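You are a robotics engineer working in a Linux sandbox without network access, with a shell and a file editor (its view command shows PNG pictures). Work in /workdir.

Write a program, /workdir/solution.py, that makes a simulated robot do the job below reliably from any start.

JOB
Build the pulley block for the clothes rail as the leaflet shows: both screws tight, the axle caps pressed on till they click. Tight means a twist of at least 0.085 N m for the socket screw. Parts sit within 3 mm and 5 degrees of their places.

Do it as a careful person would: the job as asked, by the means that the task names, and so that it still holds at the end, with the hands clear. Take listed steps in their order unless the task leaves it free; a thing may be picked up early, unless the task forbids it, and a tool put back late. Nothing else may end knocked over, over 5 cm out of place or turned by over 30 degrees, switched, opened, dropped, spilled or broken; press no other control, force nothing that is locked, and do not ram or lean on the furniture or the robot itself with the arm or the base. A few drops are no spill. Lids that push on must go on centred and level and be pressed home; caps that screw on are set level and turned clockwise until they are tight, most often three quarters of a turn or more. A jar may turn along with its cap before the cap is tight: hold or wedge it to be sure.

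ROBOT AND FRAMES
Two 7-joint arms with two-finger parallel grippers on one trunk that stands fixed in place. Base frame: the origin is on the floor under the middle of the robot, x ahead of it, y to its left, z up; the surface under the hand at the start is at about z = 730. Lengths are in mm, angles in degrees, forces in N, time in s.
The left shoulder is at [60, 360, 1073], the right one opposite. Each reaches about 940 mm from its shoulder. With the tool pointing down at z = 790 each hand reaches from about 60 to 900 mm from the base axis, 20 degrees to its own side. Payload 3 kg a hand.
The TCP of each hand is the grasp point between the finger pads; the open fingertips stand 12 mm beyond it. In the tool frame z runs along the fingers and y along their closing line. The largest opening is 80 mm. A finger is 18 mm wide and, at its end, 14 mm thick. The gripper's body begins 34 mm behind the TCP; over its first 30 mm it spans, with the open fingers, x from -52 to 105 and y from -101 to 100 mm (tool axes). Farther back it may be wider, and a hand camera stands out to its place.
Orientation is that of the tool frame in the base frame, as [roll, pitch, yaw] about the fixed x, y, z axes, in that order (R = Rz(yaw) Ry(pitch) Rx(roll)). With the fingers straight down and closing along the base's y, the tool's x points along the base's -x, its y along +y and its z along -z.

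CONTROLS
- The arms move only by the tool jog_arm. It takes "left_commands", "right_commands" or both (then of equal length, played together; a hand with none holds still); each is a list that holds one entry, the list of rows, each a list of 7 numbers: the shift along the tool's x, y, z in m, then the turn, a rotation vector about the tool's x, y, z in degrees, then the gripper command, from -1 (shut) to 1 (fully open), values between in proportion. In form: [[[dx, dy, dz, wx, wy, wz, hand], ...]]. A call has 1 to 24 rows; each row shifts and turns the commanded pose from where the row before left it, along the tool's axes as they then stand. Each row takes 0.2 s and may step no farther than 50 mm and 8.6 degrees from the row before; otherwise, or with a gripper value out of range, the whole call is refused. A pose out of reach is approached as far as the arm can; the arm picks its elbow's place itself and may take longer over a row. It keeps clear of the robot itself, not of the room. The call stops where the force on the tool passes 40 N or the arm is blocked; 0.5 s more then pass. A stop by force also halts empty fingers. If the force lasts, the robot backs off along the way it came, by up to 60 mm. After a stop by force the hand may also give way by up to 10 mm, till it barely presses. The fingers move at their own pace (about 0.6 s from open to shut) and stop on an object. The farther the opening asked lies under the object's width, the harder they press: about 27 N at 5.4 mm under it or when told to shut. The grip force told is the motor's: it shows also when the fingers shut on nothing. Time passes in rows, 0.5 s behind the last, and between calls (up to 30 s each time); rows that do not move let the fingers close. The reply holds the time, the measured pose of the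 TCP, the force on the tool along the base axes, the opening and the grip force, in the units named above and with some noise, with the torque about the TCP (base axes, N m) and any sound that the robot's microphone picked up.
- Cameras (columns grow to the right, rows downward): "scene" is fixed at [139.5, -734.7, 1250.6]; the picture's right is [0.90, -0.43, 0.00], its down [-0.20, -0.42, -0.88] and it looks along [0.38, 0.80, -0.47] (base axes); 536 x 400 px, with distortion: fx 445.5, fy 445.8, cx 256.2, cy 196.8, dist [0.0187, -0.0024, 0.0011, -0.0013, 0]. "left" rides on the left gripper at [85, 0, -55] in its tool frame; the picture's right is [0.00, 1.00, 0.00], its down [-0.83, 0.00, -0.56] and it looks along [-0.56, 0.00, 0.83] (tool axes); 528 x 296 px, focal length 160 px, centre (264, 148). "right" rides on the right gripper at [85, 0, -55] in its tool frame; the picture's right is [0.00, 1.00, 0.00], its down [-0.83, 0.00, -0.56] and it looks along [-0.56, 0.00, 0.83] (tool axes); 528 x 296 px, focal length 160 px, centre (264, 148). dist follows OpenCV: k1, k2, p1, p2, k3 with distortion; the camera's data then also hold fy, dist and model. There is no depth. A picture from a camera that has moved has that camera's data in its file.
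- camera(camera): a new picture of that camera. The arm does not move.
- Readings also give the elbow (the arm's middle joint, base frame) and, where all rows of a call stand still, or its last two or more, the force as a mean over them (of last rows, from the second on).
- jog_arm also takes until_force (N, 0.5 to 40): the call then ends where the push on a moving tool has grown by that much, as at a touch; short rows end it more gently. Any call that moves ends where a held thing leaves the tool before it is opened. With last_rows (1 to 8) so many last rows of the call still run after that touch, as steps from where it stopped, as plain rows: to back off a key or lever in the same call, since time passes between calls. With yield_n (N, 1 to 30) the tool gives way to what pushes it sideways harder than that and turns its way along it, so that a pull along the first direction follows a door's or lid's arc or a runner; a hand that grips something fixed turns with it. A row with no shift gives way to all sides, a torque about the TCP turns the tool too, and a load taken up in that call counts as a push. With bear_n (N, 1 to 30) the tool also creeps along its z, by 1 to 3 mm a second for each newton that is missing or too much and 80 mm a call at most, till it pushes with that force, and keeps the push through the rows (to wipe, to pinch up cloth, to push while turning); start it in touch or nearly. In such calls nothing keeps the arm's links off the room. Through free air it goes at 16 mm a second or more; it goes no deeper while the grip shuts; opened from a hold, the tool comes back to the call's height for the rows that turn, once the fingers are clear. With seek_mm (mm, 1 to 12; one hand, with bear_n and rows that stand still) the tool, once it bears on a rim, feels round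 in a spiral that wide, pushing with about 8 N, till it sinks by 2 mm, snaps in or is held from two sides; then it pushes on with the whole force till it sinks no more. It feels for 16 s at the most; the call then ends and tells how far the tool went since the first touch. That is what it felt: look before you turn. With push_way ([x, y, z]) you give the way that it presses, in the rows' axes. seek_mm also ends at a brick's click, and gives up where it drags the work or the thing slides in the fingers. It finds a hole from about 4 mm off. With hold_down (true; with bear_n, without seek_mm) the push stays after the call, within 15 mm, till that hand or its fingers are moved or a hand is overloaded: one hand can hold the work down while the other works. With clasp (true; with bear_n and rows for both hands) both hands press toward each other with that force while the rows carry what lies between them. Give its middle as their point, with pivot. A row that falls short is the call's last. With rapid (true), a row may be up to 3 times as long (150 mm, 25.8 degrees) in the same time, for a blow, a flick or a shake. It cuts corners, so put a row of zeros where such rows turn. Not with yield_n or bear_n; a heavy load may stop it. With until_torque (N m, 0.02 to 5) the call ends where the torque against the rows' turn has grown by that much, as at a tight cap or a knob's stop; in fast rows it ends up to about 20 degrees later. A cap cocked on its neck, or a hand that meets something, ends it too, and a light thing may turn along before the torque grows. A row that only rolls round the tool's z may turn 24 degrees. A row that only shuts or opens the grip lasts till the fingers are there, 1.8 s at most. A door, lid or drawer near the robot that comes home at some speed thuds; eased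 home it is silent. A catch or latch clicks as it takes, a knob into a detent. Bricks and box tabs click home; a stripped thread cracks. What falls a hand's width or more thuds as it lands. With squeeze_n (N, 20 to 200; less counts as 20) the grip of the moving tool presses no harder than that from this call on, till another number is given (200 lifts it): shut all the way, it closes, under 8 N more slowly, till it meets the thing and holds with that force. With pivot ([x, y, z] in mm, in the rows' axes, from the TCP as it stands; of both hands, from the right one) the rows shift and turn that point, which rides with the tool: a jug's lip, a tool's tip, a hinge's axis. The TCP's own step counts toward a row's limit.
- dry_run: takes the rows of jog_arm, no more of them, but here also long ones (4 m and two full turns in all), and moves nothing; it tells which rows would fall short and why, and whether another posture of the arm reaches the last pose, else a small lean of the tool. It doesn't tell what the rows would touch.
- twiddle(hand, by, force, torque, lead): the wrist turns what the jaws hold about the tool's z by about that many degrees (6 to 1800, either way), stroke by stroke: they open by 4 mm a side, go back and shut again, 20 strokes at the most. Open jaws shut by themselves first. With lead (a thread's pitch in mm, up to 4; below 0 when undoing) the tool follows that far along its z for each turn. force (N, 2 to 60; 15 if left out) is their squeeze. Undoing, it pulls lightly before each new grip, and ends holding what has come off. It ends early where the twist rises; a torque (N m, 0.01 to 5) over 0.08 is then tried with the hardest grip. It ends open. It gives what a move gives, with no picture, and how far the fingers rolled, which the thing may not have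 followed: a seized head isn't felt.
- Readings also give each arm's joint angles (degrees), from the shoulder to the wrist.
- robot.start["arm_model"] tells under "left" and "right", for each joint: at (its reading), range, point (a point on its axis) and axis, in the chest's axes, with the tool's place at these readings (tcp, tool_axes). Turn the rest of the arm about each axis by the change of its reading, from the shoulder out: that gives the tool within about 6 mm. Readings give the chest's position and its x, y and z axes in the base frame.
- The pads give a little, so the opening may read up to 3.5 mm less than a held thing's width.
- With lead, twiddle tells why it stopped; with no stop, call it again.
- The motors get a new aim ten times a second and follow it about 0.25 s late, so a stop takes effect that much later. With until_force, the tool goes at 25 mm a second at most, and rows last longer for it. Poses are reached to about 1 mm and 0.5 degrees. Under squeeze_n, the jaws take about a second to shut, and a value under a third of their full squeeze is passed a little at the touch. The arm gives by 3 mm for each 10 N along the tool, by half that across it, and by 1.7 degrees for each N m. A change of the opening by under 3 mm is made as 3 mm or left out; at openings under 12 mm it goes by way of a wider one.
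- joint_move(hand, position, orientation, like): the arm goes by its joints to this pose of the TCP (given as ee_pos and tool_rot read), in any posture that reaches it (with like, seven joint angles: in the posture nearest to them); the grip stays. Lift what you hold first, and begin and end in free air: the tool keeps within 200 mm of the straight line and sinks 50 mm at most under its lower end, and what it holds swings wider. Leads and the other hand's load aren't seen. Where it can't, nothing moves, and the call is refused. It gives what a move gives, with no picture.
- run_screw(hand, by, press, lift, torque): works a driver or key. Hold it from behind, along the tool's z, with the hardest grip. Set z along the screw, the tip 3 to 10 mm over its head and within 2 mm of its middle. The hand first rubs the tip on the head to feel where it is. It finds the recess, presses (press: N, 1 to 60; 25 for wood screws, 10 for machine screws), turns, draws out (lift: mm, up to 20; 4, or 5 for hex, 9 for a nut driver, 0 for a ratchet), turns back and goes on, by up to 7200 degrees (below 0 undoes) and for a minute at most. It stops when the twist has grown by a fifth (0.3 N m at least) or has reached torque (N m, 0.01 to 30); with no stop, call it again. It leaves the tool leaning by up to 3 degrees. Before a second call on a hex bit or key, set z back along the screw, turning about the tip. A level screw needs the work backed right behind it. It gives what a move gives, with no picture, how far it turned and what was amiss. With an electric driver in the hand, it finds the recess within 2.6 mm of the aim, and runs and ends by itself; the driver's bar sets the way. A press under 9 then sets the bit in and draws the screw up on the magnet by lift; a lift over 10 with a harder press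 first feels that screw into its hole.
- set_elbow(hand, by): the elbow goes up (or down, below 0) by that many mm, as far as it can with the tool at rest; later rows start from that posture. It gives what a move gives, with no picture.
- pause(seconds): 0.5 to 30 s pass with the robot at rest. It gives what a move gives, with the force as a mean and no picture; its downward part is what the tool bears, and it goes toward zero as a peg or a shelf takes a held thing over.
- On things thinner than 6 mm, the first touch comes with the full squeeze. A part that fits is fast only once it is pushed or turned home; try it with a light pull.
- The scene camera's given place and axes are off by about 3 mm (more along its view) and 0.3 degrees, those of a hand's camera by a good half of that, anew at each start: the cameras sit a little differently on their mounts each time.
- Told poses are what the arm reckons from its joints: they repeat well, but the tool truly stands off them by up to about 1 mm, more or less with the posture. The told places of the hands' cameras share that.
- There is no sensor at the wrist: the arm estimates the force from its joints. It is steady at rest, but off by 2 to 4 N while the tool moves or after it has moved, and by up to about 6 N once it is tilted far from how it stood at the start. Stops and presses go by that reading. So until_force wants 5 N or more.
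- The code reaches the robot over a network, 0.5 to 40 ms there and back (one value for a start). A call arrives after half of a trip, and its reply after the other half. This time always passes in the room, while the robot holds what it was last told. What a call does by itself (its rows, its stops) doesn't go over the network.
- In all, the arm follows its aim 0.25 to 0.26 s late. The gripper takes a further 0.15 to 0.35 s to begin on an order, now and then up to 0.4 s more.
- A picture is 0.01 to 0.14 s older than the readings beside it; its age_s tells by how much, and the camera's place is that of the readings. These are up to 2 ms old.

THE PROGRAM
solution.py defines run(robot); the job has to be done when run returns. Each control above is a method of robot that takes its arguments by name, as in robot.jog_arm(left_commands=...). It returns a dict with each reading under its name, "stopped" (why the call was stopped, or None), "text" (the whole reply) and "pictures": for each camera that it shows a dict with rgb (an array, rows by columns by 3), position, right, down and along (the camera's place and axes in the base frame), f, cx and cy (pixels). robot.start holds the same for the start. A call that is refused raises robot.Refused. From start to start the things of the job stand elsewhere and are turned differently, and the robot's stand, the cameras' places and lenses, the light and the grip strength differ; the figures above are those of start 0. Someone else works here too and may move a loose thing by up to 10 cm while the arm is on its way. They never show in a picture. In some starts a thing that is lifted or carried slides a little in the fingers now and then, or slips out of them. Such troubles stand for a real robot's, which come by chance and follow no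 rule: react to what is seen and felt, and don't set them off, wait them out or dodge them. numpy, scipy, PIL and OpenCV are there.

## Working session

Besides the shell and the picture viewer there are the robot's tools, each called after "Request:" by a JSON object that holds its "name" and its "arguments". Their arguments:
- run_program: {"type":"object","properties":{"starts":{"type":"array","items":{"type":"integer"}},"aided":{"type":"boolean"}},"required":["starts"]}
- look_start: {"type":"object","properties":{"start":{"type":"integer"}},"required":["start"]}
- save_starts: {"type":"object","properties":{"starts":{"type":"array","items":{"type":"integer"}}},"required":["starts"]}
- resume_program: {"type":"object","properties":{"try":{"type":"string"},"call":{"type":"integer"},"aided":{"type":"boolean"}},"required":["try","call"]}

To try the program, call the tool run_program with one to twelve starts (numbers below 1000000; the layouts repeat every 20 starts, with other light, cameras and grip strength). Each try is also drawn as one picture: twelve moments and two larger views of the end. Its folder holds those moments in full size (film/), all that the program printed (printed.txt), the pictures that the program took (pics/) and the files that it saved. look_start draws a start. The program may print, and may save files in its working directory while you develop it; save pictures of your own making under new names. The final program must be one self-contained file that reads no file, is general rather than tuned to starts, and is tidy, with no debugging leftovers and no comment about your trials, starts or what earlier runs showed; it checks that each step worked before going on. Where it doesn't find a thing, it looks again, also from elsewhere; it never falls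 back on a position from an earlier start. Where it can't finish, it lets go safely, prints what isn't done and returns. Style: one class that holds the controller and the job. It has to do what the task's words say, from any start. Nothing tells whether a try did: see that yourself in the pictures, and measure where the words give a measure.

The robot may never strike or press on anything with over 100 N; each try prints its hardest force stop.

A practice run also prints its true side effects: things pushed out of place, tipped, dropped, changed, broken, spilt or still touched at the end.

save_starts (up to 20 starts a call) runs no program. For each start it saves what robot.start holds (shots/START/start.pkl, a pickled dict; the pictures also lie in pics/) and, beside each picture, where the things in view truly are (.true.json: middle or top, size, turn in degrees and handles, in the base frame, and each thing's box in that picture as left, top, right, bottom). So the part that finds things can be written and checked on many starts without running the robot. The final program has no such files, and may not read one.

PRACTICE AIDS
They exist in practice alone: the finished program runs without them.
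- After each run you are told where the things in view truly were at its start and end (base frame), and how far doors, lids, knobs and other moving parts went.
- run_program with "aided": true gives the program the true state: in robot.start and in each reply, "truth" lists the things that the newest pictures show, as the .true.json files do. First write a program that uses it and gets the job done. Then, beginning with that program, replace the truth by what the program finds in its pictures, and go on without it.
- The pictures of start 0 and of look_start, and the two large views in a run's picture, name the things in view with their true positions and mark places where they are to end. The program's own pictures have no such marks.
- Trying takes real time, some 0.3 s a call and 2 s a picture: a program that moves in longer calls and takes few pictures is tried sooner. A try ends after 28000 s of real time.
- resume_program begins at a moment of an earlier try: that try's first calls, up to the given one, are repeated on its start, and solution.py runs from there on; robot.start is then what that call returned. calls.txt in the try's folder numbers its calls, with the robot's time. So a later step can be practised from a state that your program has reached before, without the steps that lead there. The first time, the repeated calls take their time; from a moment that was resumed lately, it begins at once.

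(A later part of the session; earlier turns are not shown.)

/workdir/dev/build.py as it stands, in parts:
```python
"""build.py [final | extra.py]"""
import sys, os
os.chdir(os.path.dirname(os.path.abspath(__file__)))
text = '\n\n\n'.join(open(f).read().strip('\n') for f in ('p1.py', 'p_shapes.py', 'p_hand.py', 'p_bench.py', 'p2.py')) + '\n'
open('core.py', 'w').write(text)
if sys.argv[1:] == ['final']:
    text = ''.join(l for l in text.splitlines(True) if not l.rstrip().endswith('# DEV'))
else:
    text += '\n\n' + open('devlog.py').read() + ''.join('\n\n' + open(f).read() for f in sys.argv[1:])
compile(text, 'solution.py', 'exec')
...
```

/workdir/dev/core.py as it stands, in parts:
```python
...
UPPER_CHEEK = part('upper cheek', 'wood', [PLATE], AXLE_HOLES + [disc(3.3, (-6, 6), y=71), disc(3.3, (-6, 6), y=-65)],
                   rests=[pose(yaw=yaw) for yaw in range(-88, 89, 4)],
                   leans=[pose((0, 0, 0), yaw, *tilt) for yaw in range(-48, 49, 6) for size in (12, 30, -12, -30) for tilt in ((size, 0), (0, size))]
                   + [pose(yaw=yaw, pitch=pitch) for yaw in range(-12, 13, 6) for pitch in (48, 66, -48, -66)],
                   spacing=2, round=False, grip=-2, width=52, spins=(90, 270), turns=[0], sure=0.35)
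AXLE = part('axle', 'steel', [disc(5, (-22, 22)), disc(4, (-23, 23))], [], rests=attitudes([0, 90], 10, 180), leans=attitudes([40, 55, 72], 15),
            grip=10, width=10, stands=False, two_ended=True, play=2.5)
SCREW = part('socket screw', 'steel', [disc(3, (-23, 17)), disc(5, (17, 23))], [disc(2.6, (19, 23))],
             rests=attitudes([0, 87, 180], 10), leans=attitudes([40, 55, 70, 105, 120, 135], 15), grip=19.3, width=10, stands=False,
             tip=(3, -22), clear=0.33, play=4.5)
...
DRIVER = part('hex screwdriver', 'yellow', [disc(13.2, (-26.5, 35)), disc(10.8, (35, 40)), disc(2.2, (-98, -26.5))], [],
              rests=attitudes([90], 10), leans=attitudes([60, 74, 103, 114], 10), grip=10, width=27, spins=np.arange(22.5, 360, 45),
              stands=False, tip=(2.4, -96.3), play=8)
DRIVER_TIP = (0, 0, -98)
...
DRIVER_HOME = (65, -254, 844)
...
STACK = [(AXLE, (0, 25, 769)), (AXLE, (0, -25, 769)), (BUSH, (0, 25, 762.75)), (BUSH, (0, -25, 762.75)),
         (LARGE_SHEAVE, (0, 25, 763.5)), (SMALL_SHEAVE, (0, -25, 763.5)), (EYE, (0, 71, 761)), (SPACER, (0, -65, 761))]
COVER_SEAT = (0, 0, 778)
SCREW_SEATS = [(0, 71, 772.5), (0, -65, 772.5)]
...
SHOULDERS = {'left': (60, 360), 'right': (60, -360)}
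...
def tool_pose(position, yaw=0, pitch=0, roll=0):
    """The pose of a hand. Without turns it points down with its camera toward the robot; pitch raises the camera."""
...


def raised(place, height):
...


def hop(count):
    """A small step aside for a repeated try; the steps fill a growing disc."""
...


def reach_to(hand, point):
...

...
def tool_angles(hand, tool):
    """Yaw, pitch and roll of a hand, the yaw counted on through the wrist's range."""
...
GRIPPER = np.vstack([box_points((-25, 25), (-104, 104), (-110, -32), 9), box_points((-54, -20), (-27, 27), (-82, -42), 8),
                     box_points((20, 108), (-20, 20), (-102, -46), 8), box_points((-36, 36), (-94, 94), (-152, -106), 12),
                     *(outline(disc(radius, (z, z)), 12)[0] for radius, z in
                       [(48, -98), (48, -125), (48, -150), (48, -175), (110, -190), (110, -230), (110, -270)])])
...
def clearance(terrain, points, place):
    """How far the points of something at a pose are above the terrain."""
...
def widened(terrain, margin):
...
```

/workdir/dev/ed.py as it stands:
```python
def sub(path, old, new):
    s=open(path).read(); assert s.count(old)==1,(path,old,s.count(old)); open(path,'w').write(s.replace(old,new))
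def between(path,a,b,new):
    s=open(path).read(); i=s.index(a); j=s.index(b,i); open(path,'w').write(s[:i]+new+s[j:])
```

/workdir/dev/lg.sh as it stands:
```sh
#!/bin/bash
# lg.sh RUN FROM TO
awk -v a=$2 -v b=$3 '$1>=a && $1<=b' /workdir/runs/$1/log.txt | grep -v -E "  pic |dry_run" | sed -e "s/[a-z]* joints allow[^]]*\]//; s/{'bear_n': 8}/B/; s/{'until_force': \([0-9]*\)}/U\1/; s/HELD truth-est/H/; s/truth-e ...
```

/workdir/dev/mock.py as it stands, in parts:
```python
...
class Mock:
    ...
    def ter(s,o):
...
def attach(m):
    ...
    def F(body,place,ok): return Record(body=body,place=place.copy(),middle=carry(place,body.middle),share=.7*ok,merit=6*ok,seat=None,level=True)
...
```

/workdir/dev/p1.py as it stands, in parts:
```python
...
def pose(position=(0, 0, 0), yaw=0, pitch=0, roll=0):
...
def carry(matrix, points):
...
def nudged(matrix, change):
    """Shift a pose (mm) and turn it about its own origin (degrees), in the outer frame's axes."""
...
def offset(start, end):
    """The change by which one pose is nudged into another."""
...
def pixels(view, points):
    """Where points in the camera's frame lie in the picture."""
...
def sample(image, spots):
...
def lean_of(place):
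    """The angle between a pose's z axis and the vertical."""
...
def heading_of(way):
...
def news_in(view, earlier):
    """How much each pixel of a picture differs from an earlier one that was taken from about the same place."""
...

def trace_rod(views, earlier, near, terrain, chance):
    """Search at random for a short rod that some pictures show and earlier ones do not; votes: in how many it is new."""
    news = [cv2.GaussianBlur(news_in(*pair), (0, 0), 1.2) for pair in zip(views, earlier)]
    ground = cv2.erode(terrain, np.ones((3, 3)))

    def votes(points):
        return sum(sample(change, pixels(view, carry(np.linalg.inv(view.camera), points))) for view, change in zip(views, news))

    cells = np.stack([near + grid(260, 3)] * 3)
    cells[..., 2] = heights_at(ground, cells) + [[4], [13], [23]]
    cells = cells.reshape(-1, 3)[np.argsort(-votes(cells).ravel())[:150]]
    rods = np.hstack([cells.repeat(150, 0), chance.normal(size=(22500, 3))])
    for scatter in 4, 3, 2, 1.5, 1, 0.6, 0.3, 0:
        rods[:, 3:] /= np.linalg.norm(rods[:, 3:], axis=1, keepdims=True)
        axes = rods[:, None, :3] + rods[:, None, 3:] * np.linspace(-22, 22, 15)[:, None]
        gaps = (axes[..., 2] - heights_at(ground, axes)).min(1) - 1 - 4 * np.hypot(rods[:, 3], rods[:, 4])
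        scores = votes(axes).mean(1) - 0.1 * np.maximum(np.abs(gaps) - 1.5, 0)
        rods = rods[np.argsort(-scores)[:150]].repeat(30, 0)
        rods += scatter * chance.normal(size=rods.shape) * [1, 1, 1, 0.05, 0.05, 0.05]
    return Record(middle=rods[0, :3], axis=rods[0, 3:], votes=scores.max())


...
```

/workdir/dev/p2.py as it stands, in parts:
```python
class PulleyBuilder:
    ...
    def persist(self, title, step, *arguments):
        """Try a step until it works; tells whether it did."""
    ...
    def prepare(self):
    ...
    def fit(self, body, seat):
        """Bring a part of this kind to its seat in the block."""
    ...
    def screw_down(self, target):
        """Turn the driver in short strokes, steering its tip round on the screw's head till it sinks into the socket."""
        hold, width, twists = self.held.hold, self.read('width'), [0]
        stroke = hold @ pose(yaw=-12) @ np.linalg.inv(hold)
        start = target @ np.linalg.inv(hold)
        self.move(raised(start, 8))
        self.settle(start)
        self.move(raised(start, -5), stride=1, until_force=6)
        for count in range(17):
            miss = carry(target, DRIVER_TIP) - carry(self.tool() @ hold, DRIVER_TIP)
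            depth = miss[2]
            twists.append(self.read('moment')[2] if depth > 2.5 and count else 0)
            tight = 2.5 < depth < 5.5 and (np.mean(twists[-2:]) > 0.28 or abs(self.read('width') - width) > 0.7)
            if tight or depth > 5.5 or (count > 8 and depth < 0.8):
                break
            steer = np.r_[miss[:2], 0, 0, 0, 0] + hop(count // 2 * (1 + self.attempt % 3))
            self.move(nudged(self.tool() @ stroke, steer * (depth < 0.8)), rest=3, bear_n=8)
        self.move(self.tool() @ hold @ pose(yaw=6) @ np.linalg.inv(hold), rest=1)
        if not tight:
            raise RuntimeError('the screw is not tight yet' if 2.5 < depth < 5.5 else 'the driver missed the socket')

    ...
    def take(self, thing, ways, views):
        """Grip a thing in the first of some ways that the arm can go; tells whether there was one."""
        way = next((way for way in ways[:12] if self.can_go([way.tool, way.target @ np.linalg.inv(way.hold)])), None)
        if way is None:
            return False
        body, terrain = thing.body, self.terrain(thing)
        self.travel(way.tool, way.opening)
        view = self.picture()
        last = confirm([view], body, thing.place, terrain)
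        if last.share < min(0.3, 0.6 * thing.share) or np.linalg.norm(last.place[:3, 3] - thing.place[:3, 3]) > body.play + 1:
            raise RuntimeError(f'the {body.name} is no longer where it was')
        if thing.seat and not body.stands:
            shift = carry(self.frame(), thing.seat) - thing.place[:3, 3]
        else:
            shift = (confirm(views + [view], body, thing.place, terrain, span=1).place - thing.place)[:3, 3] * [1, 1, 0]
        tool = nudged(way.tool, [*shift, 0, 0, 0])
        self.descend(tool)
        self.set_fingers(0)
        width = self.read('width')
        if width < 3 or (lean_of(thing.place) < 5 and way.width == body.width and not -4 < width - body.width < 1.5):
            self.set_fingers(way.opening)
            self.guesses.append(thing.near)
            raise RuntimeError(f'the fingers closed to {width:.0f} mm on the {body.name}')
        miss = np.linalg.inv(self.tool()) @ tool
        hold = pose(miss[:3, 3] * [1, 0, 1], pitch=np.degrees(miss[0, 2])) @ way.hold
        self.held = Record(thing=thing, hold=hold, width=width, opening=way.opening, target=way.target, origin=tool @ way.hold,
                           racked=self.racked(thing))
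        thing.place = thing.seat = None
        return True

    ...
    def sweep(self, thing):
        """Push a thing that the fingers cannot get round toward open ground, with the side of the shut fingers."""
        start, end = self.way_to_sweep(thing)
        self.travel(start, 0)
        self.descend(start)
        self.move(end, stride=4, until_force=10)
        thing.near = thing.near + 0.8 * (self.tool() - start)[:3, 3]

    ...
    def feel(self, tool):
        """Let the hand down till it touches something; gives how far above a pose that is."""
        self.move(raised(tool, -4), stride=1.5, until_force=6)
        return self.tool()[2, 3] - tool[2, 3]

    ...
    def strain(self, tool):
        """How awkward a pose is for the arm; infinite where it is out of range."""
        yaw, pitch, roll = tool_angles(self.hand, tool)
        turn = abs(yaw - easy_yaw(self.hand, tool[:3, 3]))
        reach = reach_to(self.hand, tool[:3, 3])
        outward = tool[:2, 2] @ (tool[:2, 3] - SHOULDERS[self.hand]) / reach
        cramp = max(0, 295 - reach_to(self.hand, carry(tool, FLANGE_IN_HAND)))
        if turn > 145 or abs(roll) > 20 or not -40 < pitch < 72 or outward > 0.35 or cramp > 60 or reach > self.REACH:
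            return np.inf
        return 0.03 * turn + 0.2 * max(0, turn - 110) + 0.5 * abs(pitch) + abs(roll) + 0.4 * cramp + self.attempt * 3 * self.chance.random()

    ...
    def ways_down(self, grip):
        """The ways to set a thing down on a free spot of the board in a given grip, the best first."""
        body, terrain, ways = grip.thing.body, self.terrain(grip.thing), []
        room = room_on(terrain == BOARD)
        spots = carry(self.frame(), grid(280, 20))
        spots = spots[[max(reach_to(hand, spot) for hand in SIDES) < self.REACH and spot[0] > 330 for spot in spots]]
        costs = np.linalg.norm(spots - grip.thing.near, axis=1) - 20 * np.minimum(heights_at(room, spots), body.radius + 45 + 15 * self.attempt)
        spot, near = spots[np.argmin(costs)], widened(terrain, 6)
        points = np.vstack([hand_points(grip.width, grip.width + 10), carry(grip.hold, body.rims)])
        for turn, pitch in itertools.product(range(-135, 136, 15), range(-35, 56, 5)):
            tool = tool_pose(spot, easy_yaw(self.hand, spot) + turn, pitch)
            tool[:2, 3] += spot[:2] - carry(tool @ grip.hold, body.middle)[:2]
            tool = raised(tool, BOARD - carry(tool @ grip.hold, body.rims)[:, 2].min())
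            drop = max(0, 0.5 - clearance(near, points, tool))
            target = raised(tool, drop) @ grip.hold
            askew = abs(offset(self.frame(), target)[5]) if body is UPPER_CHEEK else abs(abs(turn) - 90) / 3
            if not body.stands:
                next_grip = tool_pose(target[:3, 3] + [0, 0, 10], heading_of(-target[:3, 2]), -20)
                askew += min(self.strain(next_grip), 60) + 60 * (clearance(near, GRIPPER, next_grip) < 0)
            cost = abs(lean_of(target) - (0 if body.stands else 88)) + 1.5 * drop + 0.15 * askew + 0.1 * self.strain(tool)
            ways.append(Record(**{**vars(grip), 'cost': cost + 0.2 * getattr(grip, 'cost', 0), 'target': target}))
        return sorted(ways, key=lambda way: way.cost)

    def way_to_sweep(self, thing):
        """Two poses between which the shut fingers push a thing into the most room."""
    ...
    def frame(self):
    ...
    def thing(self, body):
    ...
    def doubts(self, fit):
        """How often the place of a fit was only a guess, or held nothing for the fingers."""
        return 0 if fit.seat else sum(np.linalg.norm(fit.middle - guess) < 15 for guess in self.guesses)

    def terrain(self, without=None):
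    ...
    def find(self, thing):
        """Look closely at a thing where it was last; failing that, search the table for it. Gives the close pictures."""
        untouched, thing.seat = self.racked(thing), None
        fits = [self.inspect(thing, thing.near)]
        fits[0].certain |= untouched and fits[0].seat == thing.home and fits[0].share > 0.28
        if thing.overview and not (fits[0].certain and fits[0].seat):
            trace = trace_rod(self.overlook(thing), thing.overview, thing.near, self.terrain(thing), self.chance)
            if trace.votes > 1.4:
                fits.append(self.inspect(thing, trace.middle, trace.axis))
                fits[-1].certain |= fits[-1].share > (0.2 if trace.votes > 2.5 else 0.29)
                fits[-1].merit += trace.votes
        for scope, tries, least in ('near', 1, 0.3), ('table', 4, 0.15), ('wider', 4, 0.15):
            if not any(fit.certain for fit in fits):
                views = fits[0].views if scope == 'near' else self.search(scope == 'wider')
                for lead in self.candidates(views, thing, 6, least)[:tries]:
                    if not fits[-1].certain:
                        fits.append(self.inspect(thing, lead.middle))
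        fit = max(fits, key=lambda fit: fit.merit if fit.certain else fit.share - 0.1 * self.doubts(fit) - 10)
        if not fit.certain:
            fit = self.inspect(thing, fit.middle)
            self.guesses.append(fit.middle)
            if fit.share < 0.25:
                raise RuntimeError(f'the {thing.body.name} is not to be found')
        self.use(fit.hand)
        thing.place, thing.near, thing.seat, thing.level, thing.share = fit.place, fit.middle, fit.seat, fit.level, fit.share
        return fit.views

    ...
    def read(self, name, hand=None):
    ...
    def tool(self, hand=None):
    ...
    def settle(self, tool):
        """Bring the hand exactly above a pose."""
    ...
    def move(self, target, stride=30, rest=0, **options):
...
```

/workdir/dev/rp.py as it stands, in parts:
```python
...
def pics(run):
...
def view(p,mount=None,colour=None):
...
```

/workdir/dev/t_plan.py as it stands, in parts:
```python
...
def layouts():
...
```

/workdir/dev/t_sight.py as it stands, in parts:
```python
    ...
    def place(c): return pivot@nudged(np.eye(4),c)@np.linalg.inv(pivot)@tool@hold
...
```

```bash
cd /workdir/dev; n=$(grep -n "DROP socket" ../runs/031_start231/log.txt | awk '{print $2}'); ./lg.sh 031_start231 $((n-1)) $((n+110)) 150 | grep -v -E "^ [0-9]+ [0-9.]+ [rl] [0-9]+ \[" | cut -c1-150 | head -75
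```

```text
 312 471.5 ways 800 ('cost 1', ([75., -0., 0.]), ([75., -0., 0.]), 'lean 0')
 312 471.5 INSERT right 
 312 471.5 SIGHT right 
 313 472.4 DROP socket screw 7 13
 315 475.7 SNAG RuntimeError('DRILL the socket screw slipped')
 315 475.7 FIT right socket screw (0, 71, 772.5)
 315 475.7 FIND right socket screw
 321 488.7 confirm 2 socket screw [573.1 71.4 772.5] moved [-1.4 1.9 -0. ] share 0.19 merit -1.4 T [15.9 -32.4 15.5] tilt 87 yaw 13
 321 488.7 recognise 2 socket screw [587.6 44.7 787.9] moved lean 87 share 0.47 merit 2.9 [(110, 2.4), (87, 1.2), (87, 1.0)] T [1.4 -5.7 0.1] tilt 87 
 321 488.7 OVERLOOK left socket screw
 331 509.5 trace [571.9 -141.5 750.1] lean 78 yaw -176 score 3.02 T [3.1 115.5 18.9] tilt 180 yaw -77 truth-est [-26.9 -23.5 18.9] tilt 0 yaw -90
 335 515.9 recognise 2 socket screw [569.6 -145. 759.2] moved lean 105 share 0.44 merit 2.5 [(87, 1.9), (65, 1.6), (87, 1.3)] T [-24.6 -20. 9.8] tilt 
 335 515.9 TAKE right socket screw 
 335 515.9 ways 0 []
 335 515.9 SWEEP right socket screw
 337 522.2 r 13 U7 [529.3 -135.2 761.9] [82.8 17.9 0. ] F [-0.2, -1.6, 0.9] w 0.0 
 338 526.6 r 19 U10 [603.8 -134.3 762.8] [82.8 17.9 0. ] F [-0.4, -0.3, -1.3] w 0.0 
 338 526.6 FIND right socket screw
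 343 531.8 recognise 2 socket screw [619.1 -150.1 756.6] moved lean 53 share 0.22 merit -1.5 [(52, -1.5), (65, -1.8), (65, -1.8)] T [-74.1 -14.9 12.4]
 343 531.8 OVERLOOK right socket screw
 352 547.4 trace [578. -142.1 749.3] lean 80 yaw 11 score 3.01 T [-3. 116.1 19.7] tilt 180 yaw -77 truth-est [-33. -22.9 19.7] tilt 0 yaw -90
 356 553.9 confirm 2 socket screw [596.2 -165.6 768.9] moved [-0.3 -1.3 -0.1] share 0.15 merit -2.6 T [-51.2 0.6 0.1] tilt 0 yaw -90
 356 553.9 recognise 2 socket screw [577.9 -145.2 760. ] moved lean 103 share 0.46 merit 2.9 [(75, 2.0), (87, 1.9), (87, 1.5)] T [-32.9 -19.8 9. ] til
 356 553.9 TAKE right socket screw 
 356 553.9 ways 0 []
 356 553.9 SWEEP right socket screw
 358 559.6 r 12 U7 [538.5 -134.6 762.4] [82.5 18.2 0.1] F [1.0, -0.2, 0.2] w 0.0 
 359 564.0 r 19 U10 [612.6 -134.4 762.9] [82.6 18.2 0.1] F [1.9, -0.4, -1.6] w 0.0 
 359 564.0 FIND right socket screw
 364 570.0 recognise 2 socket screw [626.8 -139.3 746. ] moved lean 87 share 0.16 merit -2.4 [(0, -2.6), (87, -2.7), (87, -3.0)] T [-81.8 -25.7 23. ] 
 364 570.0 OVERLOOK right socket screw
 373 586.4 trace [572.2 -144.1 745.6] lean 90 yaw -3 score 3.03 T [2.8 118.1 23.4] tilt 180 yaw -77 truth-est [-27.2 -20.9 23.4] tilt 0 yaw -90
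 377 592.9 recognise 2 socket screw [568.5 -147. 764.6] moved lean 87 share 0.43 merit 2.5 [(87, 2.4), (87, 1.9), (87, 1.8)] T [-23.5 -18. 4.4] tilt 0
 377 592.9 TAKE right socket screw 
 377 592.9 ways 0 []
 377 592.9 TAKE right socket screw 
 377 592.9 ways 0 []
 377 592.9 SWEEP right socket screw
 379 597.3 r 5 U7 [594.7 -162.7 778.5] [82.5 0.1 0.1] F [2.3, -1.4, -0.7] w 0.0 STOP
 380 598.0 r 1 U11 [594.7 -162.7 778.5] [82.8 -0.2 -0.2] F [0.2, -0.4, 6.2] w 0.0 
 380 598.0 SNAG RuntimeError('the hand met something on its way down')
 380 598.0 FIT right socket screw (0, 71, 772.5)
 380 598.0 FIND right socket screw
 385 603.1 recognise 2 socket screw [559.4 -145.1 759.8] moved lean 119 share 0.56 merit 3.9 [(114, 3.9), (128, 3.8), (130, 3.8)] T [-14.4 -19.9 9.2] 
 385 603.1 OVERLOOK right socket screw
 394 621.1 trace [576.2 -142.7 748.2] lean 84 yaw 9 score 3.01 T [-1.2 116.7 20.8] tilt 180 yaw -77 truth-est [-31.2 -22.3 20.8] tilt 0 yaw -90
 398 630.0 confirm 2 socket screw [596.7 -163.7 769.1] moved [0.2 0.6 0.1] share 0.11 merit -3.3 T [-51.7 -1.3 -0.1] tilt 0 yaw -90
 398 630.0 recognise 2 socket screw [572.8 -146.2 762.8] moved lean 87 share 0.41 merit 2.2 [(87, 1.6), (96, 1.0), (87, 0.3)] T [-27.8 -18.8 6.2] tilt
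 398 630.0 TAKE right socket screw 
 398 630.0 ways 0 []
 398 630.0 TAKE right socket screw 
 398 630.0 ways 0 []
 398 630.0 SWEEP right socket screw
 400 638.0 r 10 U7 [532.9 -142.5 776.7] [82.5 18.1 -0.2] F [0.3, 2.2, 2.2] w 0.0 STOP
 401 638.7 r 1 U11 [532.9 -142.5 776.6] [82.5 18.1 -0.3] F [-1.3, 1.2, 6.9] w 0.0 
 401 638.7 SNAG RuntimeError('the hand met something on its way down')
 401 638.7 FIT right socket screw (0, 71, 772.5)
 401 638.7 FIND right socket screw
 406 645.3 confirm 2 socket screw [597.4 -164.3 769. ] moved [0.9 -0.1 0. ] share 0.10 merit -3.3 T [-52.4 -0.7 -0. ] tilt 0 yaw -90
 406 645.3 recognise 2 socket screw [559.8 -143.6 755.2] moved lean 107 share 0.41 merit 1.9 [(87, 1.6), (87, 1.4), (61, 1.2)] T [-14.8 -21.4 13.8] ti
 406 645.3 OVERLOOK right socket screw
 415 659.7 trace [570.5 -140.7 751.3] lean 74 yaw 180 score 3.02 T [4.5 114.7 17.7] tilt 180 yaw -77 truth-est [-25.5 -24.3 17.7] tilt 0 yaw -90
 419 668.2 recognise 2 socket screw [577.4 -142.7 751.7] moved lean 103 share 0.38 merit 1.3 [(87, 1.2)] T [-32.4 -22.3 17.3] tilt 0 yaw -90
 419 668.2 TAKE right socket screw 
 419 668.2 ways 0 []
 419 668.2 SWEEP right socket screw
 421 676.0 r 14 U7 [537.2 -135.3 760.8] [82.6 0.1 -0. ] F [1.6, 0.3, -0.1] w 0.0 
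 422 680.3 r 19 U10 [611.6 -135.6 760.8] [82.6 0.1 0.1] F [1.0, 1.0, -1.2] w 0.0 
 422 680.3 FIND right socket screw
```

```bash
cd /workdir/dev; grep -n "OVERLOOK" ../runs/031_start231/log.txt | head -6; cat > /tmp/v.py <<'E'
from rp import *
P=pics('031_start231'); ns=sorted(P); 
a=[n for n in ns if 285<n<312][:8]; b=[n for n in ns if 321<n<=331]; print(a,b)
a=[n for n in a if abs(P[n]['tool'][2,3]-875)<25][:4]; print(a)
rows=[]
for i,j in zip(a,b):
    A,B=view(P[i]),view(P[j]); N=news_in(B,A)
    rows.append(np.hstack([A.rgb,B.rgb,np.uint8(np.dstack([N]*3)*255)]))
cv2.imwrite('../a.png',np.vstack(rows)[...,::-1])
E
PYTHONPATH=.:$PYTHONPATH python3 /tmp/v.py
```

```text
77:  30   44.5 OVERLOOK left axle
118:  57  105.4 OVERLOOK left axle
156:  81  138.6 OVERLOOK left axle
185:  98  166.7 OVERLOOK left axle
510: 294  445.8 OVERLOOK right socket screw
551: 321  488.7 OVERLOOK left socket screw
[288, 294, 296, 298, 300, 302, 304, 307] [325, 327, 329, 331]
[296, 298, 300, 302]
```

View /workdir/a.png

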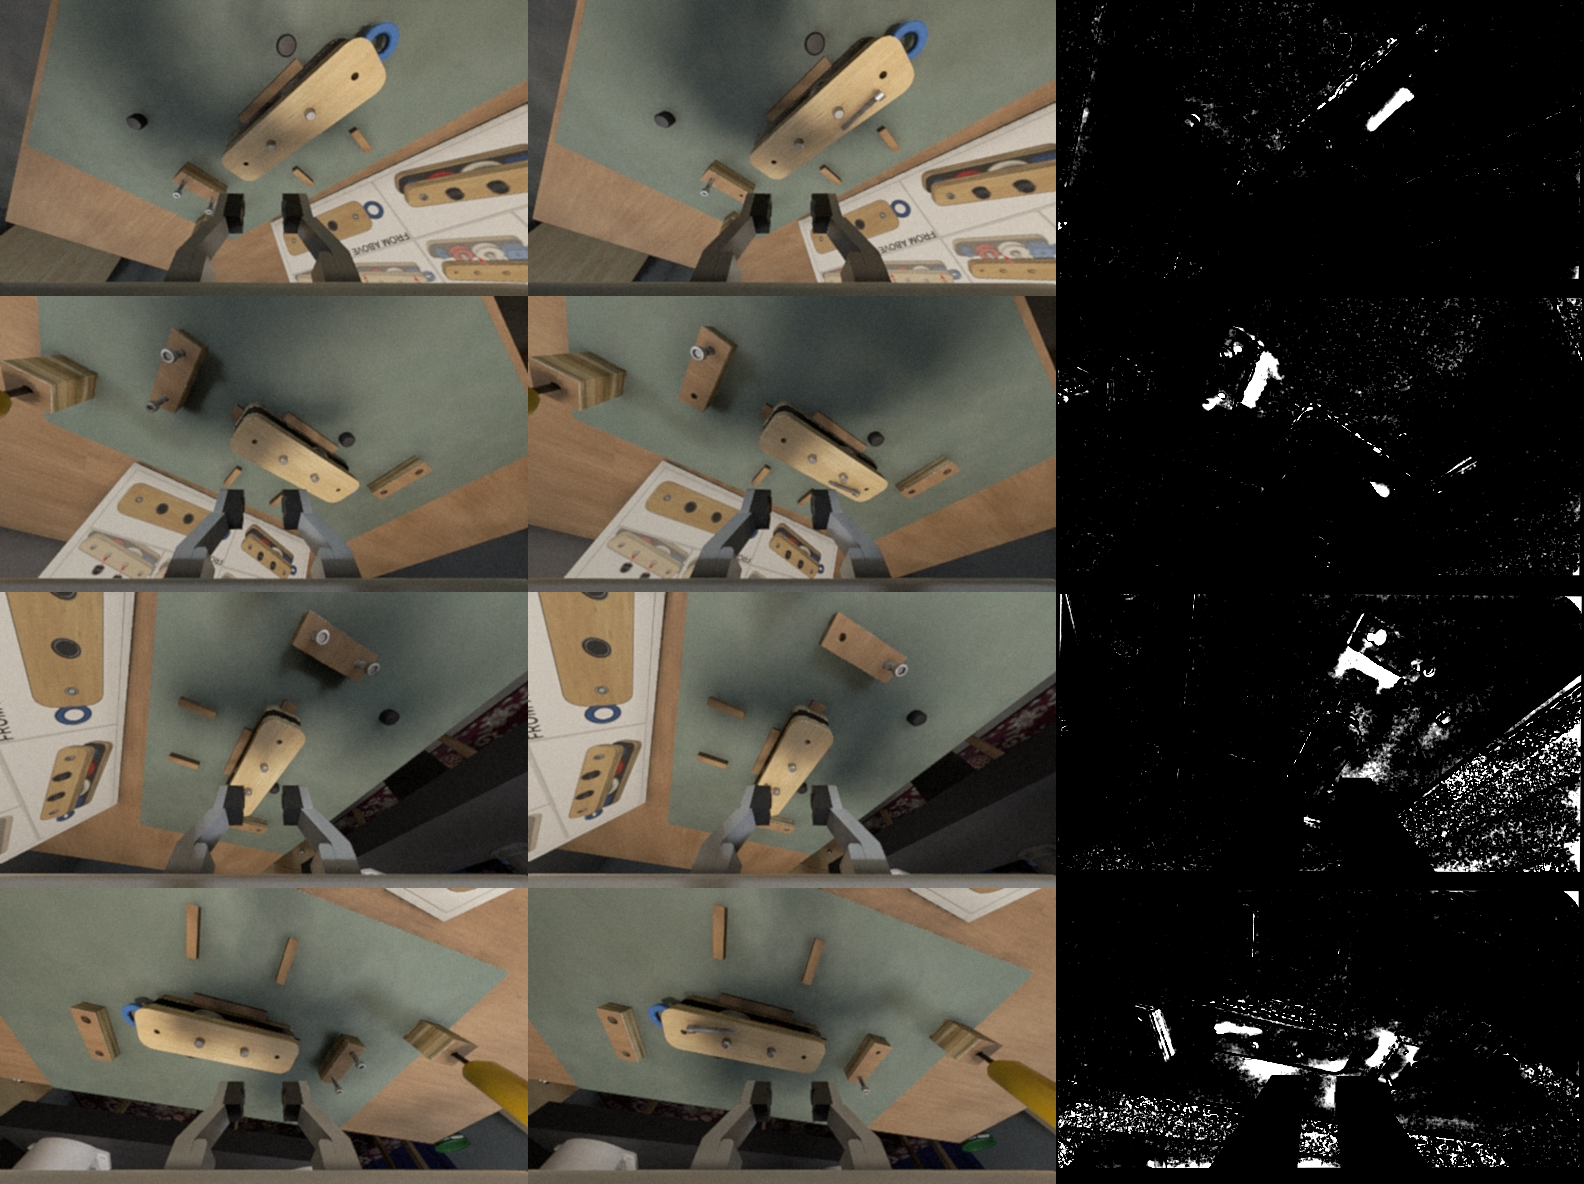

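```bash
cd /workdir/dev; for s in 228 229 232; do echo == $s; n=$(grep "DROP socket" ../runs/031_start$s/log.txt | awk '{print $1}'); ./lg.sh 031_start$s $((n+1)) $((n+175)) 150 | grep -E "trace|ways|SWEEP|SNAG|INSERT|recognise 2" | grep -v "ways 0" | sed 's/socket screw//; s/moved//' | cut -c1-125 | head -26; done
```

```text
== 228
 303 454.9 SNAG RuntimeError('DRILL the  slipped')
 307 459.5 recognise 2  [539.1 -89.4 766.5]  lean 129 share 0.47 merit 2.6 [(112, 1.5), (138, 0.9), (87, 0.7)] T [14.9 -22.6 
 316 477.1 trace [553.8 -104.7 745.5] lean 90 yaw -94 score 2.57 T [-28.8 78.7 23.5] tilt 1 yaw -90 truth-est [0.2 -7.3 0.5] 
 320 484.0 recognise 2  [550.5 -110.9 746.3]  lean 95 share 0.38 merit 1.3 [(87, 0.9), (87, 0.5), (87, 0.1)] T [3.5 -1.1 -0.3
 326 492.4 ways 9 ('cost 13', ([83.7, 4.7, 0.1]), ([159.7, 10. , -0. ]), 'lean 90')
 335 507.1 recognise 2  [407.4 -200.7 746.1]  lean 87 share 0.38 merit 1.5 [(87, 0.7), (87, 0.6), (87, 0.2)] T [-1.4 -0.3 -0.
 344 521.3 trace [408.9 -195.9 745.5] lean 90 yaw 154 score 1.98 T [116.1 169.9 23.5] tilt 1 yaw -90 truth-est [-2.9 -5.1 0.5
 348 527.8 recognise 2  [406.2 -200.5 745.9]  lean 87 share 0.30 merit 0.0 [(87, -0.5), (87, -0.6), (87, -0.9)] T [-0.2 -0.5 
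 353 535.6 ways 18 ('cost 8', ([159., 3., 0.]), ([-20.3, -0. , 0. ]), 'lean 90')
 363 555.3 recognise 2  [406.5 -199.3 745.9]  lean 87 share 0.40 merit 1.8 [(87, 1.0), (87, 0.9), (87, 0.1)] T [-1.5 -0.7 0.1
 371 570.9 trace [409.2 -197.5 745.5] lean 90 yaw -20 score 1.99 T [115.8 171.5 23.5] tilt 1 yaw -90 truth-est [-4.2 -2.5 0.5
 375 577.0 recognise 2  [406.7 -198.6 746. ]  lean 87 share 0.38 merit 1.5 [(87, 0.9), (87, 0.3), (87, 0.1)] T [-1.7 -1.4 0. 
 381 585.6 ways 18 ('cost 8', ([-20., -3., 0.]), ([-20.3, 0. , 0. ]), 'lean 90')
 390 597.5 recognise 2  [405.1 -201.1 745.8]  lean 87 share 0.44 merit 2.5 [(87, 2.5), (87, 0.6), (87, -0.4)] T [-1.1 0.1 0.2
 399 612.4 trace [408.1 -198. 745.7] lean 90 yaw -16 score 1.98 T [116.9 172. 23.3] tilt 1 yaw -90 truth-est [-4.1 -3. 0.3] t
 403 618.5 recognise 2  [405.6 -199.7 746.1]  lean 87 share 0.41 merit 2.0 [(87, 1.0), (87, 1.0), (87, 0.3)] T [-1.6 -1.3 -0.
 409 628.4 ways 18 ('cost 8', ([-17.3, -3. , 0. ]), ([159.7, -0. , -0. ]), 'lean 90')
 419 646.6 recognise 2  [407.7 -200.6 745.9]  lean 87 share 0.39 merit 1.7 [(87, 1.7), (87, 0.0), (87, -0.7)] T [-0.7 -0.4 0.
 428 661.6 trace [408.5 -198. 745.6] lean 90 yaw 159 score 1.99 T [116.5 172. 23.4] tilt 1 yaw -90 truth-est [-1.5 -3. 0.4] t
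 432 667.9 recognise 2  [407.5 -201.5 745.9]  lean 87 share 0.36 merit 1.2 [(87, -0.6), (87, -0.7), (87, -0.9)] T [-0.5 0.5 0
 437 675.4 ways 1 ('cost 81', ([-16.6, -27. , 0. ]), ([60., 60., 0.]), 'lean 0')
 437 675.4 INSERT right 
 446 691.2 SNAG RuntimeError('the  does not come to stand upright')
 457 705.7 ways 760 ('cost 1', ([75., -0., 0.]), ([75., -0., 0.]), 'lean 0')
 457 705.7 INSERT right 
== 229
 364 592.2 SNAG RuntimeError('DRILL the  slipped')
 368 597.2 recognise 2  [591.8 -110.6 774.3]  lean 36 share 0.30 merit 0.1 [(69, -0.2), (67, -0.3), (118, -0.3)] T [-4.8 -22.
 377 615.6 trace [587.1 -129.2 787.5] lean 90 yaw 88 score 3.94 T [-13.1 3.2 -18.5] tilt 0 yaw -79 truth-est [-0.1 -3.8 0.5] 
 381 621.0 recognise 2  [587. -131.2 788.1]  lean 87 share 0.48 merit 3.4 [(87, 2.0), (87, 0.9), (87, 0.8)] T [-0. -1.8 -0.1]
 381 621.0 SWEEP right 
 389 635.9 recognise 2  [639.6 -96.6 746. ]  lean 87 share 0.40 merit 1.6 [(87, 1.2), (102, 1.2), (87, 0.8)] T [-1.6 -1.4 0. 
 397 651.9 trace [634.2 -97.1 749.3] lean 88 yaw -84 score 3.41 T [-59.2 21.1 19.7] tilt 0 yaw -81 truth-est [3.8 -0.9 -3.3] 
 401 658.5 recognise 2  [638.3 -96.1 746.1]  lean 87 share 0.34 merit 0.7 [(87, 0.3), (87, 0.2), (87, 0.2)] T [-0.3 -1.9 -0.1
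 401 658.5 SWEEP right 
 409 672.9 recognise 2  [630.6 -166.4 746. ]  lean 87 share 0.40 merit 1.9 [(98, 0.8), (87, 0.6), (87, 0.5)] T [-1.6 -1.6 -0.
 418 690.1 trace [629.3 -164.4 747. ] lean 86 yaw -97 score 2.87 T [-55.3 38.4 22. ] tilt 0 yaw -79 truth-est [-0.3 -3.6 -1. 
 422 697.6 recognise 2  [629.1 -166.2 745.9]  lean 87 share 0.39 merit 1.6 [(87, 0.9), (101, 0.4), (87, -0.1)] T [-0.1 -1.8 0
 422 697.6 SWEEP right 
 430 710.5 recognise 2  [635.7 -211.1 746.1]  lean 87 share 0.36 merit 1.1 [(87, 0.8), (87, 0.2), (87, -0.5)] T [-1.7 -1.9 -0
 439 725.4 trace [631.8 -206. 745.6] lean 90 yaw 95 score 3.57 T [-57.8 80. 23.4] tilt 0 yaw -79 truth-est [2.2 -7. 0.4] tilt
 443 733.0 recognise 2  [634.2 -210.8 746. ]  lean 87 share 0.33 merit 0.5 [(87, -0.8), (87, -0.9), (87, -1.2)] T [-0.2 -2.2 
 449 742.4 ways 18 ('cost 12', ([99.9, -3. , -0. ]), ([154.6, 0. , -0. ]), 'lean 90')
 458 755.8 recognise 2  [457. -218.4 746.2]  lean 87 share 0.35 merit 0.9 [(87, 0.4), (87, -0.4), (87, -1.1)] T [-1. -2.6 -0.
 467 770.8 trace [458.4 -215.3 745.8] lean 90 yaw -27 score 2.18 T [115.6 89.3 23.2] tilt 0 yaw -78 truth-est [-2.4 -5.7 0.2]
 471 776.5 recognise 2  [457.3 -218. 745.9]  lean 87 share 0.34 merit 0.7 [(87, 0.3), (87, -0.2), (87, -0.7)] T [-1.3 -3. 0.1
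 476 784.2 ways 1 ('cost 81', ([-22.5, -27. , 0. ]), ([59.9, 60. , -0. ]), 'lean 0')
 476 784.2 INSERT right 
 487 802.7 SNAG RuntimeError('the  does not come to stand upright')
 498 818.2 ways 760 ('cost 4', ([89.9, -0. , 0. ]), ([59.9, -0. , 0. ]), 'lean 0')
 498 818.2 INSERT right 
 528 863.1 ways 800 ('cost 1', ([74.9, -0. , 0. ]), ([74.9, -0. , 0. ]), 'lean 0')
== 232
 253 394.0 SNAG RuntimeError('DRILL the  slipped')
 257 399.0 recognise 2  [525.7 17.6 807. ]  lean 180 share 0.17 merit -2.2 [(87, -2.3), (0, -2.9), (87, -3.0)] T [49.3 -20.6 
 265 412.0 trace [577.2 -2.2 748.4] lean 82 yaw 82 score 1.79 T [-52.2 -23.8 20.6] tilt 0 yaw -89 truth-est [-2.2 -0.8 -2.4] 
 269 418.6 recognise 2  [577.8 -4.1 746.2]  lean 87 share 0.43 merit 2.4 [(87, 1.7), (87, 1.2), (87, 0.4)] T [-2.8 1.1 -0.2] 
 269 418.6 SWEEP right 
 278 440.5 recognise 2  [569.2 51.8 745.8]  lean 87 share 0.48 merit 3.3 [(87, 3.3), (87, 2.5), (87, 2.0)] T [2.8 -3.8 0.2] t
 288 459.6 trace [586.5 41.7 757.5] lean 55 yaw 88 score 2.04 T [-61.5 -67.7 11.5] tilt 0 yaw -89 truth-est [-14.5 6.3 -11.5]
 295 474.7 recognise 2  [588.9 42.4 760.1]  lean 121 share 0.15 merit -2.5 [(56, -2.8)] T [-16.9 5.6 -14.1] tilt 87 yaw 116
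 300 483.1 ways 18 ('cost 8', ([30.3, 2. , 0. ]), ([-180.6, 5. , 0. ]), 'lean 90')
 310 504.2 recognise 2  [403.2 9.3 745.7]  lean 87 share 0.63 merit 6.1 [(87, 3.0), (87, 3.0), (87, 2.2)] T [0.8 0.7 0.3] til
 320 523.1 trace [403.5 0.1 751.9] lean 73 yaw -20 score 1.64 T [121.5 -26.1 17.1] tilt 0 yaw -89 truth-est [0.5 9.9 -5.9] ti
 324 529.1 recognise 2  [400. 4.9 752.1]  lean 109 share 0.30 merit -0.0 [(71, -1.0)] T [4. 5.1 -6.1] tilt 87 yaw -92
 327 534.4 ways 1 ('cost 73', ([1.5, -32. , 0. ]), ([-165.1, 55. , -0. ]), 'lean 0')
 334 546.4 ways 18 ('cost 9', ([-178.5, 2. , 0. ]), ([-180.6, 5. , 0. ]), 'lean 90')
 343 558.3 recognise 2  [404.8 8.5 745.7]  lean 87 share 0.52 merit 4.1 [(87, 4.1), (87, 1.1), (87, 0.2)] T [0.2 0.5 0.3] til
 353 577.4 trace [404.5 5.4 747.8] lean 84 yaw 168 score 1.67 T [120.5 -31.4 21.2] tilt 0 yaw -89 truth-est [0.5 3.6 -1.8] ti
 357 583.8 recognise 2  [406.5 8.6 746. ]  lean 87 share 0.28 merit -0.4 [(87, -0.4), (87, -0.7), (87, -0.9)] T [-1.5 0.4 -0.
 365 600.3 ways 18 ('cost 9', ([-181.4, -3. , 0. ]), ([-180.6, -0. , -0. ]), 'lean 90')
 374 611.6 recognise 2  [405.2 8.6 745.7]  lean 87 share 0.49 merit 3.6 [(87, 3.6), (87, 3.6), (87, 0.8)] T [0.8 0.4 0.3] til
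 384 630.7 trace [409.7 -1.9 753. ] lean 69 yaw -16 score 1.70 T [115.3 -24.1 16. ] tilt 0 yaw -89 truth-est [-3.7 10.9 -7. ]
 388 637.1 recognise 2  [407.3 4.3 752.3]  lean 69 share 0.32 merit 0.3 [(112, -0.2)] T [-1.3 4.7 -6.3] tilt 87 yaw -92
 391 642.3 ways 1 ('cost 69', ([1.9, -32. , 0. ]), ([-165.1, 55. , 0. ]), 'lean 0')
 398 653.9 ways 18 ('cost 8', ([-178.1, -3. , 0. ]), ([-180.6, -0. , -0. ]), 'lean 90')
 402 660.0 SNAG RuntimeError('the  does not come to stand upright')
 407 667.0 recognise 2  [405. 8.3 745.7]  lean 87 share 0.58 merit 5.2 [(87, 3.0), (87, 1.6), (87, 1.4)] T [1. 0.7 0.3] tilt 
 417 685.8 trace [406.9 -0.6 752.4] lean 71 yaw 165 score 1.65 T [118.1 -25.4 16.6] tilt 0 yaw -89 truth-est [-0.9 9.6 -6.4] 
```

```bash
cd /workdir/dev; cat > /tmp/e.py <<'E'
from ed import *
sub('p2.py', "self.move(raised(tool, -4), stride=1.5, until_force=6)", "self.move(raised(tool, -8), stride=1.5, until_force=6)")
between('p2.py', "        hold, width, twists = self.held.hold", "        self.move(self.tool() @ hold @ pose(yaw=6)", '''        hold, width, twists = self.held.hold, self.read('width'), [0]
        start = target @ np.linalg.inv(hold)
        self.move(raised(start, 8))
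        self.settle(start)
        self.move(raised(start, -5), stride=1, until_force=6)
        for count in range(35):
            miss = carry(target, DRIVER_TIP) - carry(self.tool() @ hold, DRIVER_TIP)
            depth, searching = miss[2], miss[2] < 0.8
            twists.append(self.read('moment')[2] if depth > 2.5 and count else 0)
            tight = 2.5 < depth < 5.5 and (np.mean(twists[-2:]) > 0.28 or abs(self.read('width') - width) > 0.7)
            if tight or depth > 5.5 or (searching and count > 26) or self.strain(self.tool()) == np.inf:
                break
            stroke = hold @ pose(yaw=12 if searching and 9 <= count < 18 else -12) @ np.linalg.inv(hold)
            steer = np.r_[miss[:2], 0, 0, 0, 0] + hop(count // 4 * (1 + self.attempt % 3))
            self.move(nudged(self.tool() @ stroke, steer * searching), rest=3, bear_n=8)
''')
sub('p2.py', '''        """Turn the driver in short strokes, steering its tip round on the screw's head till it sinks into the socket."""''',
 '''        """Turn the driver in short strokes: to and fro on the screw's head till its tip sinks into the socket, then on till tight."""''')
sub('p2.py', "        return 0.03 * turn + 0.2 * max(0, turn - 110) + 0.5 * abs(pitch) + abs(roll) + 0.4 * cramp + self.attempt * 3 * self.chance.random()",
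"""        posture = 0.03 * turn + 0.2 * max(0, turn - 110) + 0.5 * abs(pitch) + abs(roll) + 0.4 * cramp + 60 * max(0, outward - 0.15)
        return posture + self.attempt * 3 * self.chance.random()""")
sub('p2.py', '''            askew = abs(offset(self.frame(), target)[5]) if body is UPPER_CHEEK else abs(abs(turn) - 90) / 3
            if not body.stands:
                next_grip = tool_pose(target[:3, 3] + [0, 0, 10], heading_of(-target[:3, 2]), -20)
                askew += min(self.strain(next_grip), 60) + 60 * (clearance(near, GRIPPER, next_grip) < 0)
''', '''            if body.stands:
                askew = abs(offset(self.frame(), target)[5]) if body is UPPER_CHEEK else abs(abs(turn) - 90) / 3
            else:
                next_grip = tool_pose(target[:3, 3] + [0, 0, 13], heading_of(-target[:3, 2]), -30)
                askew = min(self.strain(next_grip), 80) + 80 * (clearance(near, GRIPPER, next_grip) < 0)
''')
sub('p2.py', "        spot, near = spots[np.argmin(costs)], widened(terrain, 6)", "        spot, near = spots[np.argmin(costs + 60 * self.attempt * self.chance.random(len(costs)))], widened(terrain, 6)")
# doubts
sub('p2.py', '''        return 0 if fit.seat else sum(np.linalg.norm(fit.middle - guess) < 15 for guess in self.guesses)''', '''        return 0 if fit.seat else count_near(self.guesses, fit.middle)''')
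sub('p2.py', '''        start, end = self.way_to_sweep(thing)
''', '''        self.guesses.append(thing.near)
        start, end = self.way_to_sweep(thing)
''')
sub('p2.py', "thing.near, self.terrain(thing), self.chance)", "thing.near, self.guesses, self.terrain(thing), self.chance)")
sub('p1.py', "def trace_rod(views, earlier, near, terrain, chance):", '''def count_near(places, points):
    """How many of some places lie close to each point."""
    return sum(np.linalg.norm(points - place, axis=-1) < 18 for place in places)


def trace_rod(views, earlier, near, doubted, terrain, chance):''')
sub('p1.py', "        return sum(sample(change, pixels(view, carry(np.linalg.inv(view.camera), points))) for view, change in zip(views, news))",
"""        seen = sum(sample(change, pixels(view, carry(np.linalg.inv(view.camera), points))) for view, change in zip(views, news))
        return seen - 0.7 * count_near(doubted, points)""")
E
PYTHONPATH=. python3 /tmp/e.py; python3 build.py; cat > t_rodplan.py <<'E'
from mock import *
import io,contextlib
Ls=layouts(); tot=[]
for k in range(int(sys.argv[1]),int(sys.argv[2])):
  for body,seat in (AXLE,STACK[0][1]),(SCREW,SCREW_SEATS[0]),(DRIVER,DRIVER_HOME):
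    m=Mock(Ls[k%20],0,k); b=attach(m); ev=[]
    b.prepare()
    if body is not AXLE:   # put the block together at once
        used=[]
        for bd,st in STACK+[(UPPER_CHEEK,COVER_SEAT)]:
            i=next(i for i,o in enumerate(m.obj) if o.body is bd and i not in used); used.append(i); old=m.obj[i].place; m.obj[i].place=m.F@pose(st)
            t=min((t for t in b.things if t.body is bd and t.goal is None),key=lambda t:np.linalg.norm(t.place[:3,3]-old[:3,3])); t.place=m.obj[i].place; t.near=t.place[:3,3]; t.seat=t.goal=st
    o=next(o for o in m.obj if o.body is body); t=next(t for t in b.things if t.body is body)
    f=m.rng.random(); p=carry(m.F,np.array(t.home)*f+np.array(seat if body is not DRIVER else (0,0,800))*(1-f)); o.place=pose(p+m.rng.normal(0,25,3),m.rng.random()*360,{AXLE.name:90,SCREW.name:87,DRIVER.name:90}[body.name]); o.place=raised(o.place,-clearance(m.ter(o),body.rims,o.place))
    t.place=t.seat=None; t.near=carry(o.place,body.middle); t.goal=seat
    for n in 'set_down','sweep':
        def w(*a,f=getattr(b,n),n=n): ev.append(n[:2]); return f(*a)
        setattr(b,n,w)
    tk=b.take
    def take(th,ways,v):
        r=tk(th,ways,v)
        if r and lean_of(ways[0].target)<5 and lean_of(b.held.origin)>45:
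            T=ways[0].tool; ev.append('%d/%.0f/%.2f'%(len(ways),tool_angles(b.hand,T)[1],T[:2,2]@(T[:2,3]-SHOULDERS[b.hand])/reach_to(b.hand,T[:3,3])))
        return r
    b.take=take
    with contextlib.redirect_stdout(io.StringIO()): ok=b.persist('x',b.fit,body,seat)
    print(k,body.name[:6],ok,b.attempt,*ev,flush=True); tot.append(ev.count('se'))
print(np.mean(tot))
E
(timeout 550 python3 t_rodplan.py 0 8 > /tmp/r0.txt 2>&1 &  timeout 550 python3 t_rodplan.py 8 16 > /tmp/r1.txt 2>&1; wait); cat /tmp/r0.txt /tmp/r1.txt
```

```text
1526 lines
0 axle True 0 52/50/-0.62
0 socket True 0 6/-27/0.10
0 hex sc True 0 sw 24/-20/-0.01
1 axle True 0 41/-25/0.33
1 socket True 0 18/57/-0.25
1 hex sc True 0 se 118/50/-0.04
2 axle True 0 135/-25/-0.10
2 socket True 0 se 9/-32/0.11
2 hex sc True 0 24/-20/0.34
3 axle True 0 27/50/0.22
3 socket True 0 sw se 20/-22/0.08
3 hex sc True 0 157/-20/-0.08
4 axle True 0 23/-25/-0.18
4 socket True 0 1/-22/0.35
4 hex sc False 9 sw sw sw sw sw sw sw sw sw
5 axle True 0 sw 13/-25/-0.34
5 socket True 1 se se se se se se 3/-17/0.29
5 hex sc True 0 sw se 147/55/0.18
6 axle True 0 102/-35/0.06
6 socket True 0 se 2/-22/-0.27
6 hex sc True 0 105/-20/0.23
7 axle True 0 41/-25/0.33
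7 socket True 0 3/47/-0.14
7 hex sc True 0 24/-19/-0.24
0.4583333333333333
8 axle True 0 68/-20/0.34
8 socket True 0 15/-32/-0.07
8 hex sc True 0 19/-19/-0.33
9 axle True 0 37/50/-0.32
9 socket True 0 se 2/-27/0.10
9 hex sc True 0 171/-20/0.07
10 axle True 0 sw 25/-25/-0.36
10 socket True 0 se 2/-22/0.08
10 hex sc True 0 24/-20/0.34
11 axle True 0 110/50/0.09
11 socket True 0 73/-22/-0.07
11 hex sc True 0 32/50/-0.72
12 axle False 9 sw sw sw sw sw sw sw sw sw sw
12 socket True 0 sw 29/57/-0.08
12 hex sc True 0 125/-20/0.05
13 axle True 0 66/-25/0.25
13 socket True 0 se 4/-27/0.10
13 hex sc True 0 sw 30/-20/-0.34
14 axle True 0 se 10/-20/0.34
14 socket True 0 sw sw se 4/-27/0.21
14 hex sc True 0 7/-34/0.31
15 axle True 0 65/-25/-0.20
15 socket True 0 sw se 3/-27/0.09
15 hex sc False 9 sw sw sw sw sw sw sw sw sw
0.25
```

```bash
cd /workdir/dev; cat > /tmp/v.py <<'E'
src=open('t_rodplan.py').read()
src=src.replace("    for n in 'set_down'","    t0=o.place.copy()\n    for n in 'set_down'").replace("    print(k,body.name[:6]","""    if not ok:
        T=m.ter(None); im=cv2.applyColorMap(np.uint8(np.clip((T-725)*3,0,255)),cv2.COLORMAP_JET); c=np.rint(o.place[:3,3]).astype(int)
        cv2.imwrite('/tmp/f%d.png'%k,cv2.resize(im[c[0]-120:c[0]+120,c[1]+700-120:c[1]+700+120],None,fx=2,fy=2,interpolation=0)); print(carry(np.linalg.inv(m.F),t0[:3,3]),carry(np.linalg.inv(m.F),o.place[:3,3]),m.F[:2,3],b.hand)
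    print(k,body.name[:6]""").replace("range(int(sys.argv[1]),int(sys.argv[2]))","(4,12,15)")
exec(src)
cv2.imwrite('../a.png',np.hstack([cv2.imread('/tmp/f%d.png'%k) for k in (4,12,15)]))
E
PYTHONPATH=.:$PYTHONPATH timeout 550 python3 /tmp/v.py
```

```text
4 axle True 0 23/-25/-0.18
4 socket True 0 1/-22/0.35
[  56.9 -197.9  755.2] [  56.9 -197.9  755.2] [ 575. -101.] right
4 hex sc False 9 sw sw sw sw sw sw sw sw sw
[ 19.9  78.9 752.9] [ 19.9  78.9 752.9] [525. -51.] left
12 axle False 9 sw sw sw sw sw sw sw sw sw sw
12 socket True 0 sw 29/57/-0.08
12 hex sc True 0 125/-20/0.05
15 axle True 0 65/-25/-0.20
15 socket True 0 sw se 3/-27/0.09
[  64.6 -211.7  755.2] [  53.4 -211.7  755.2] [475. -51.] right
15 hex sc False 9 sw sw sw sw sw sw sw sw sw
0.1111111111111111
```

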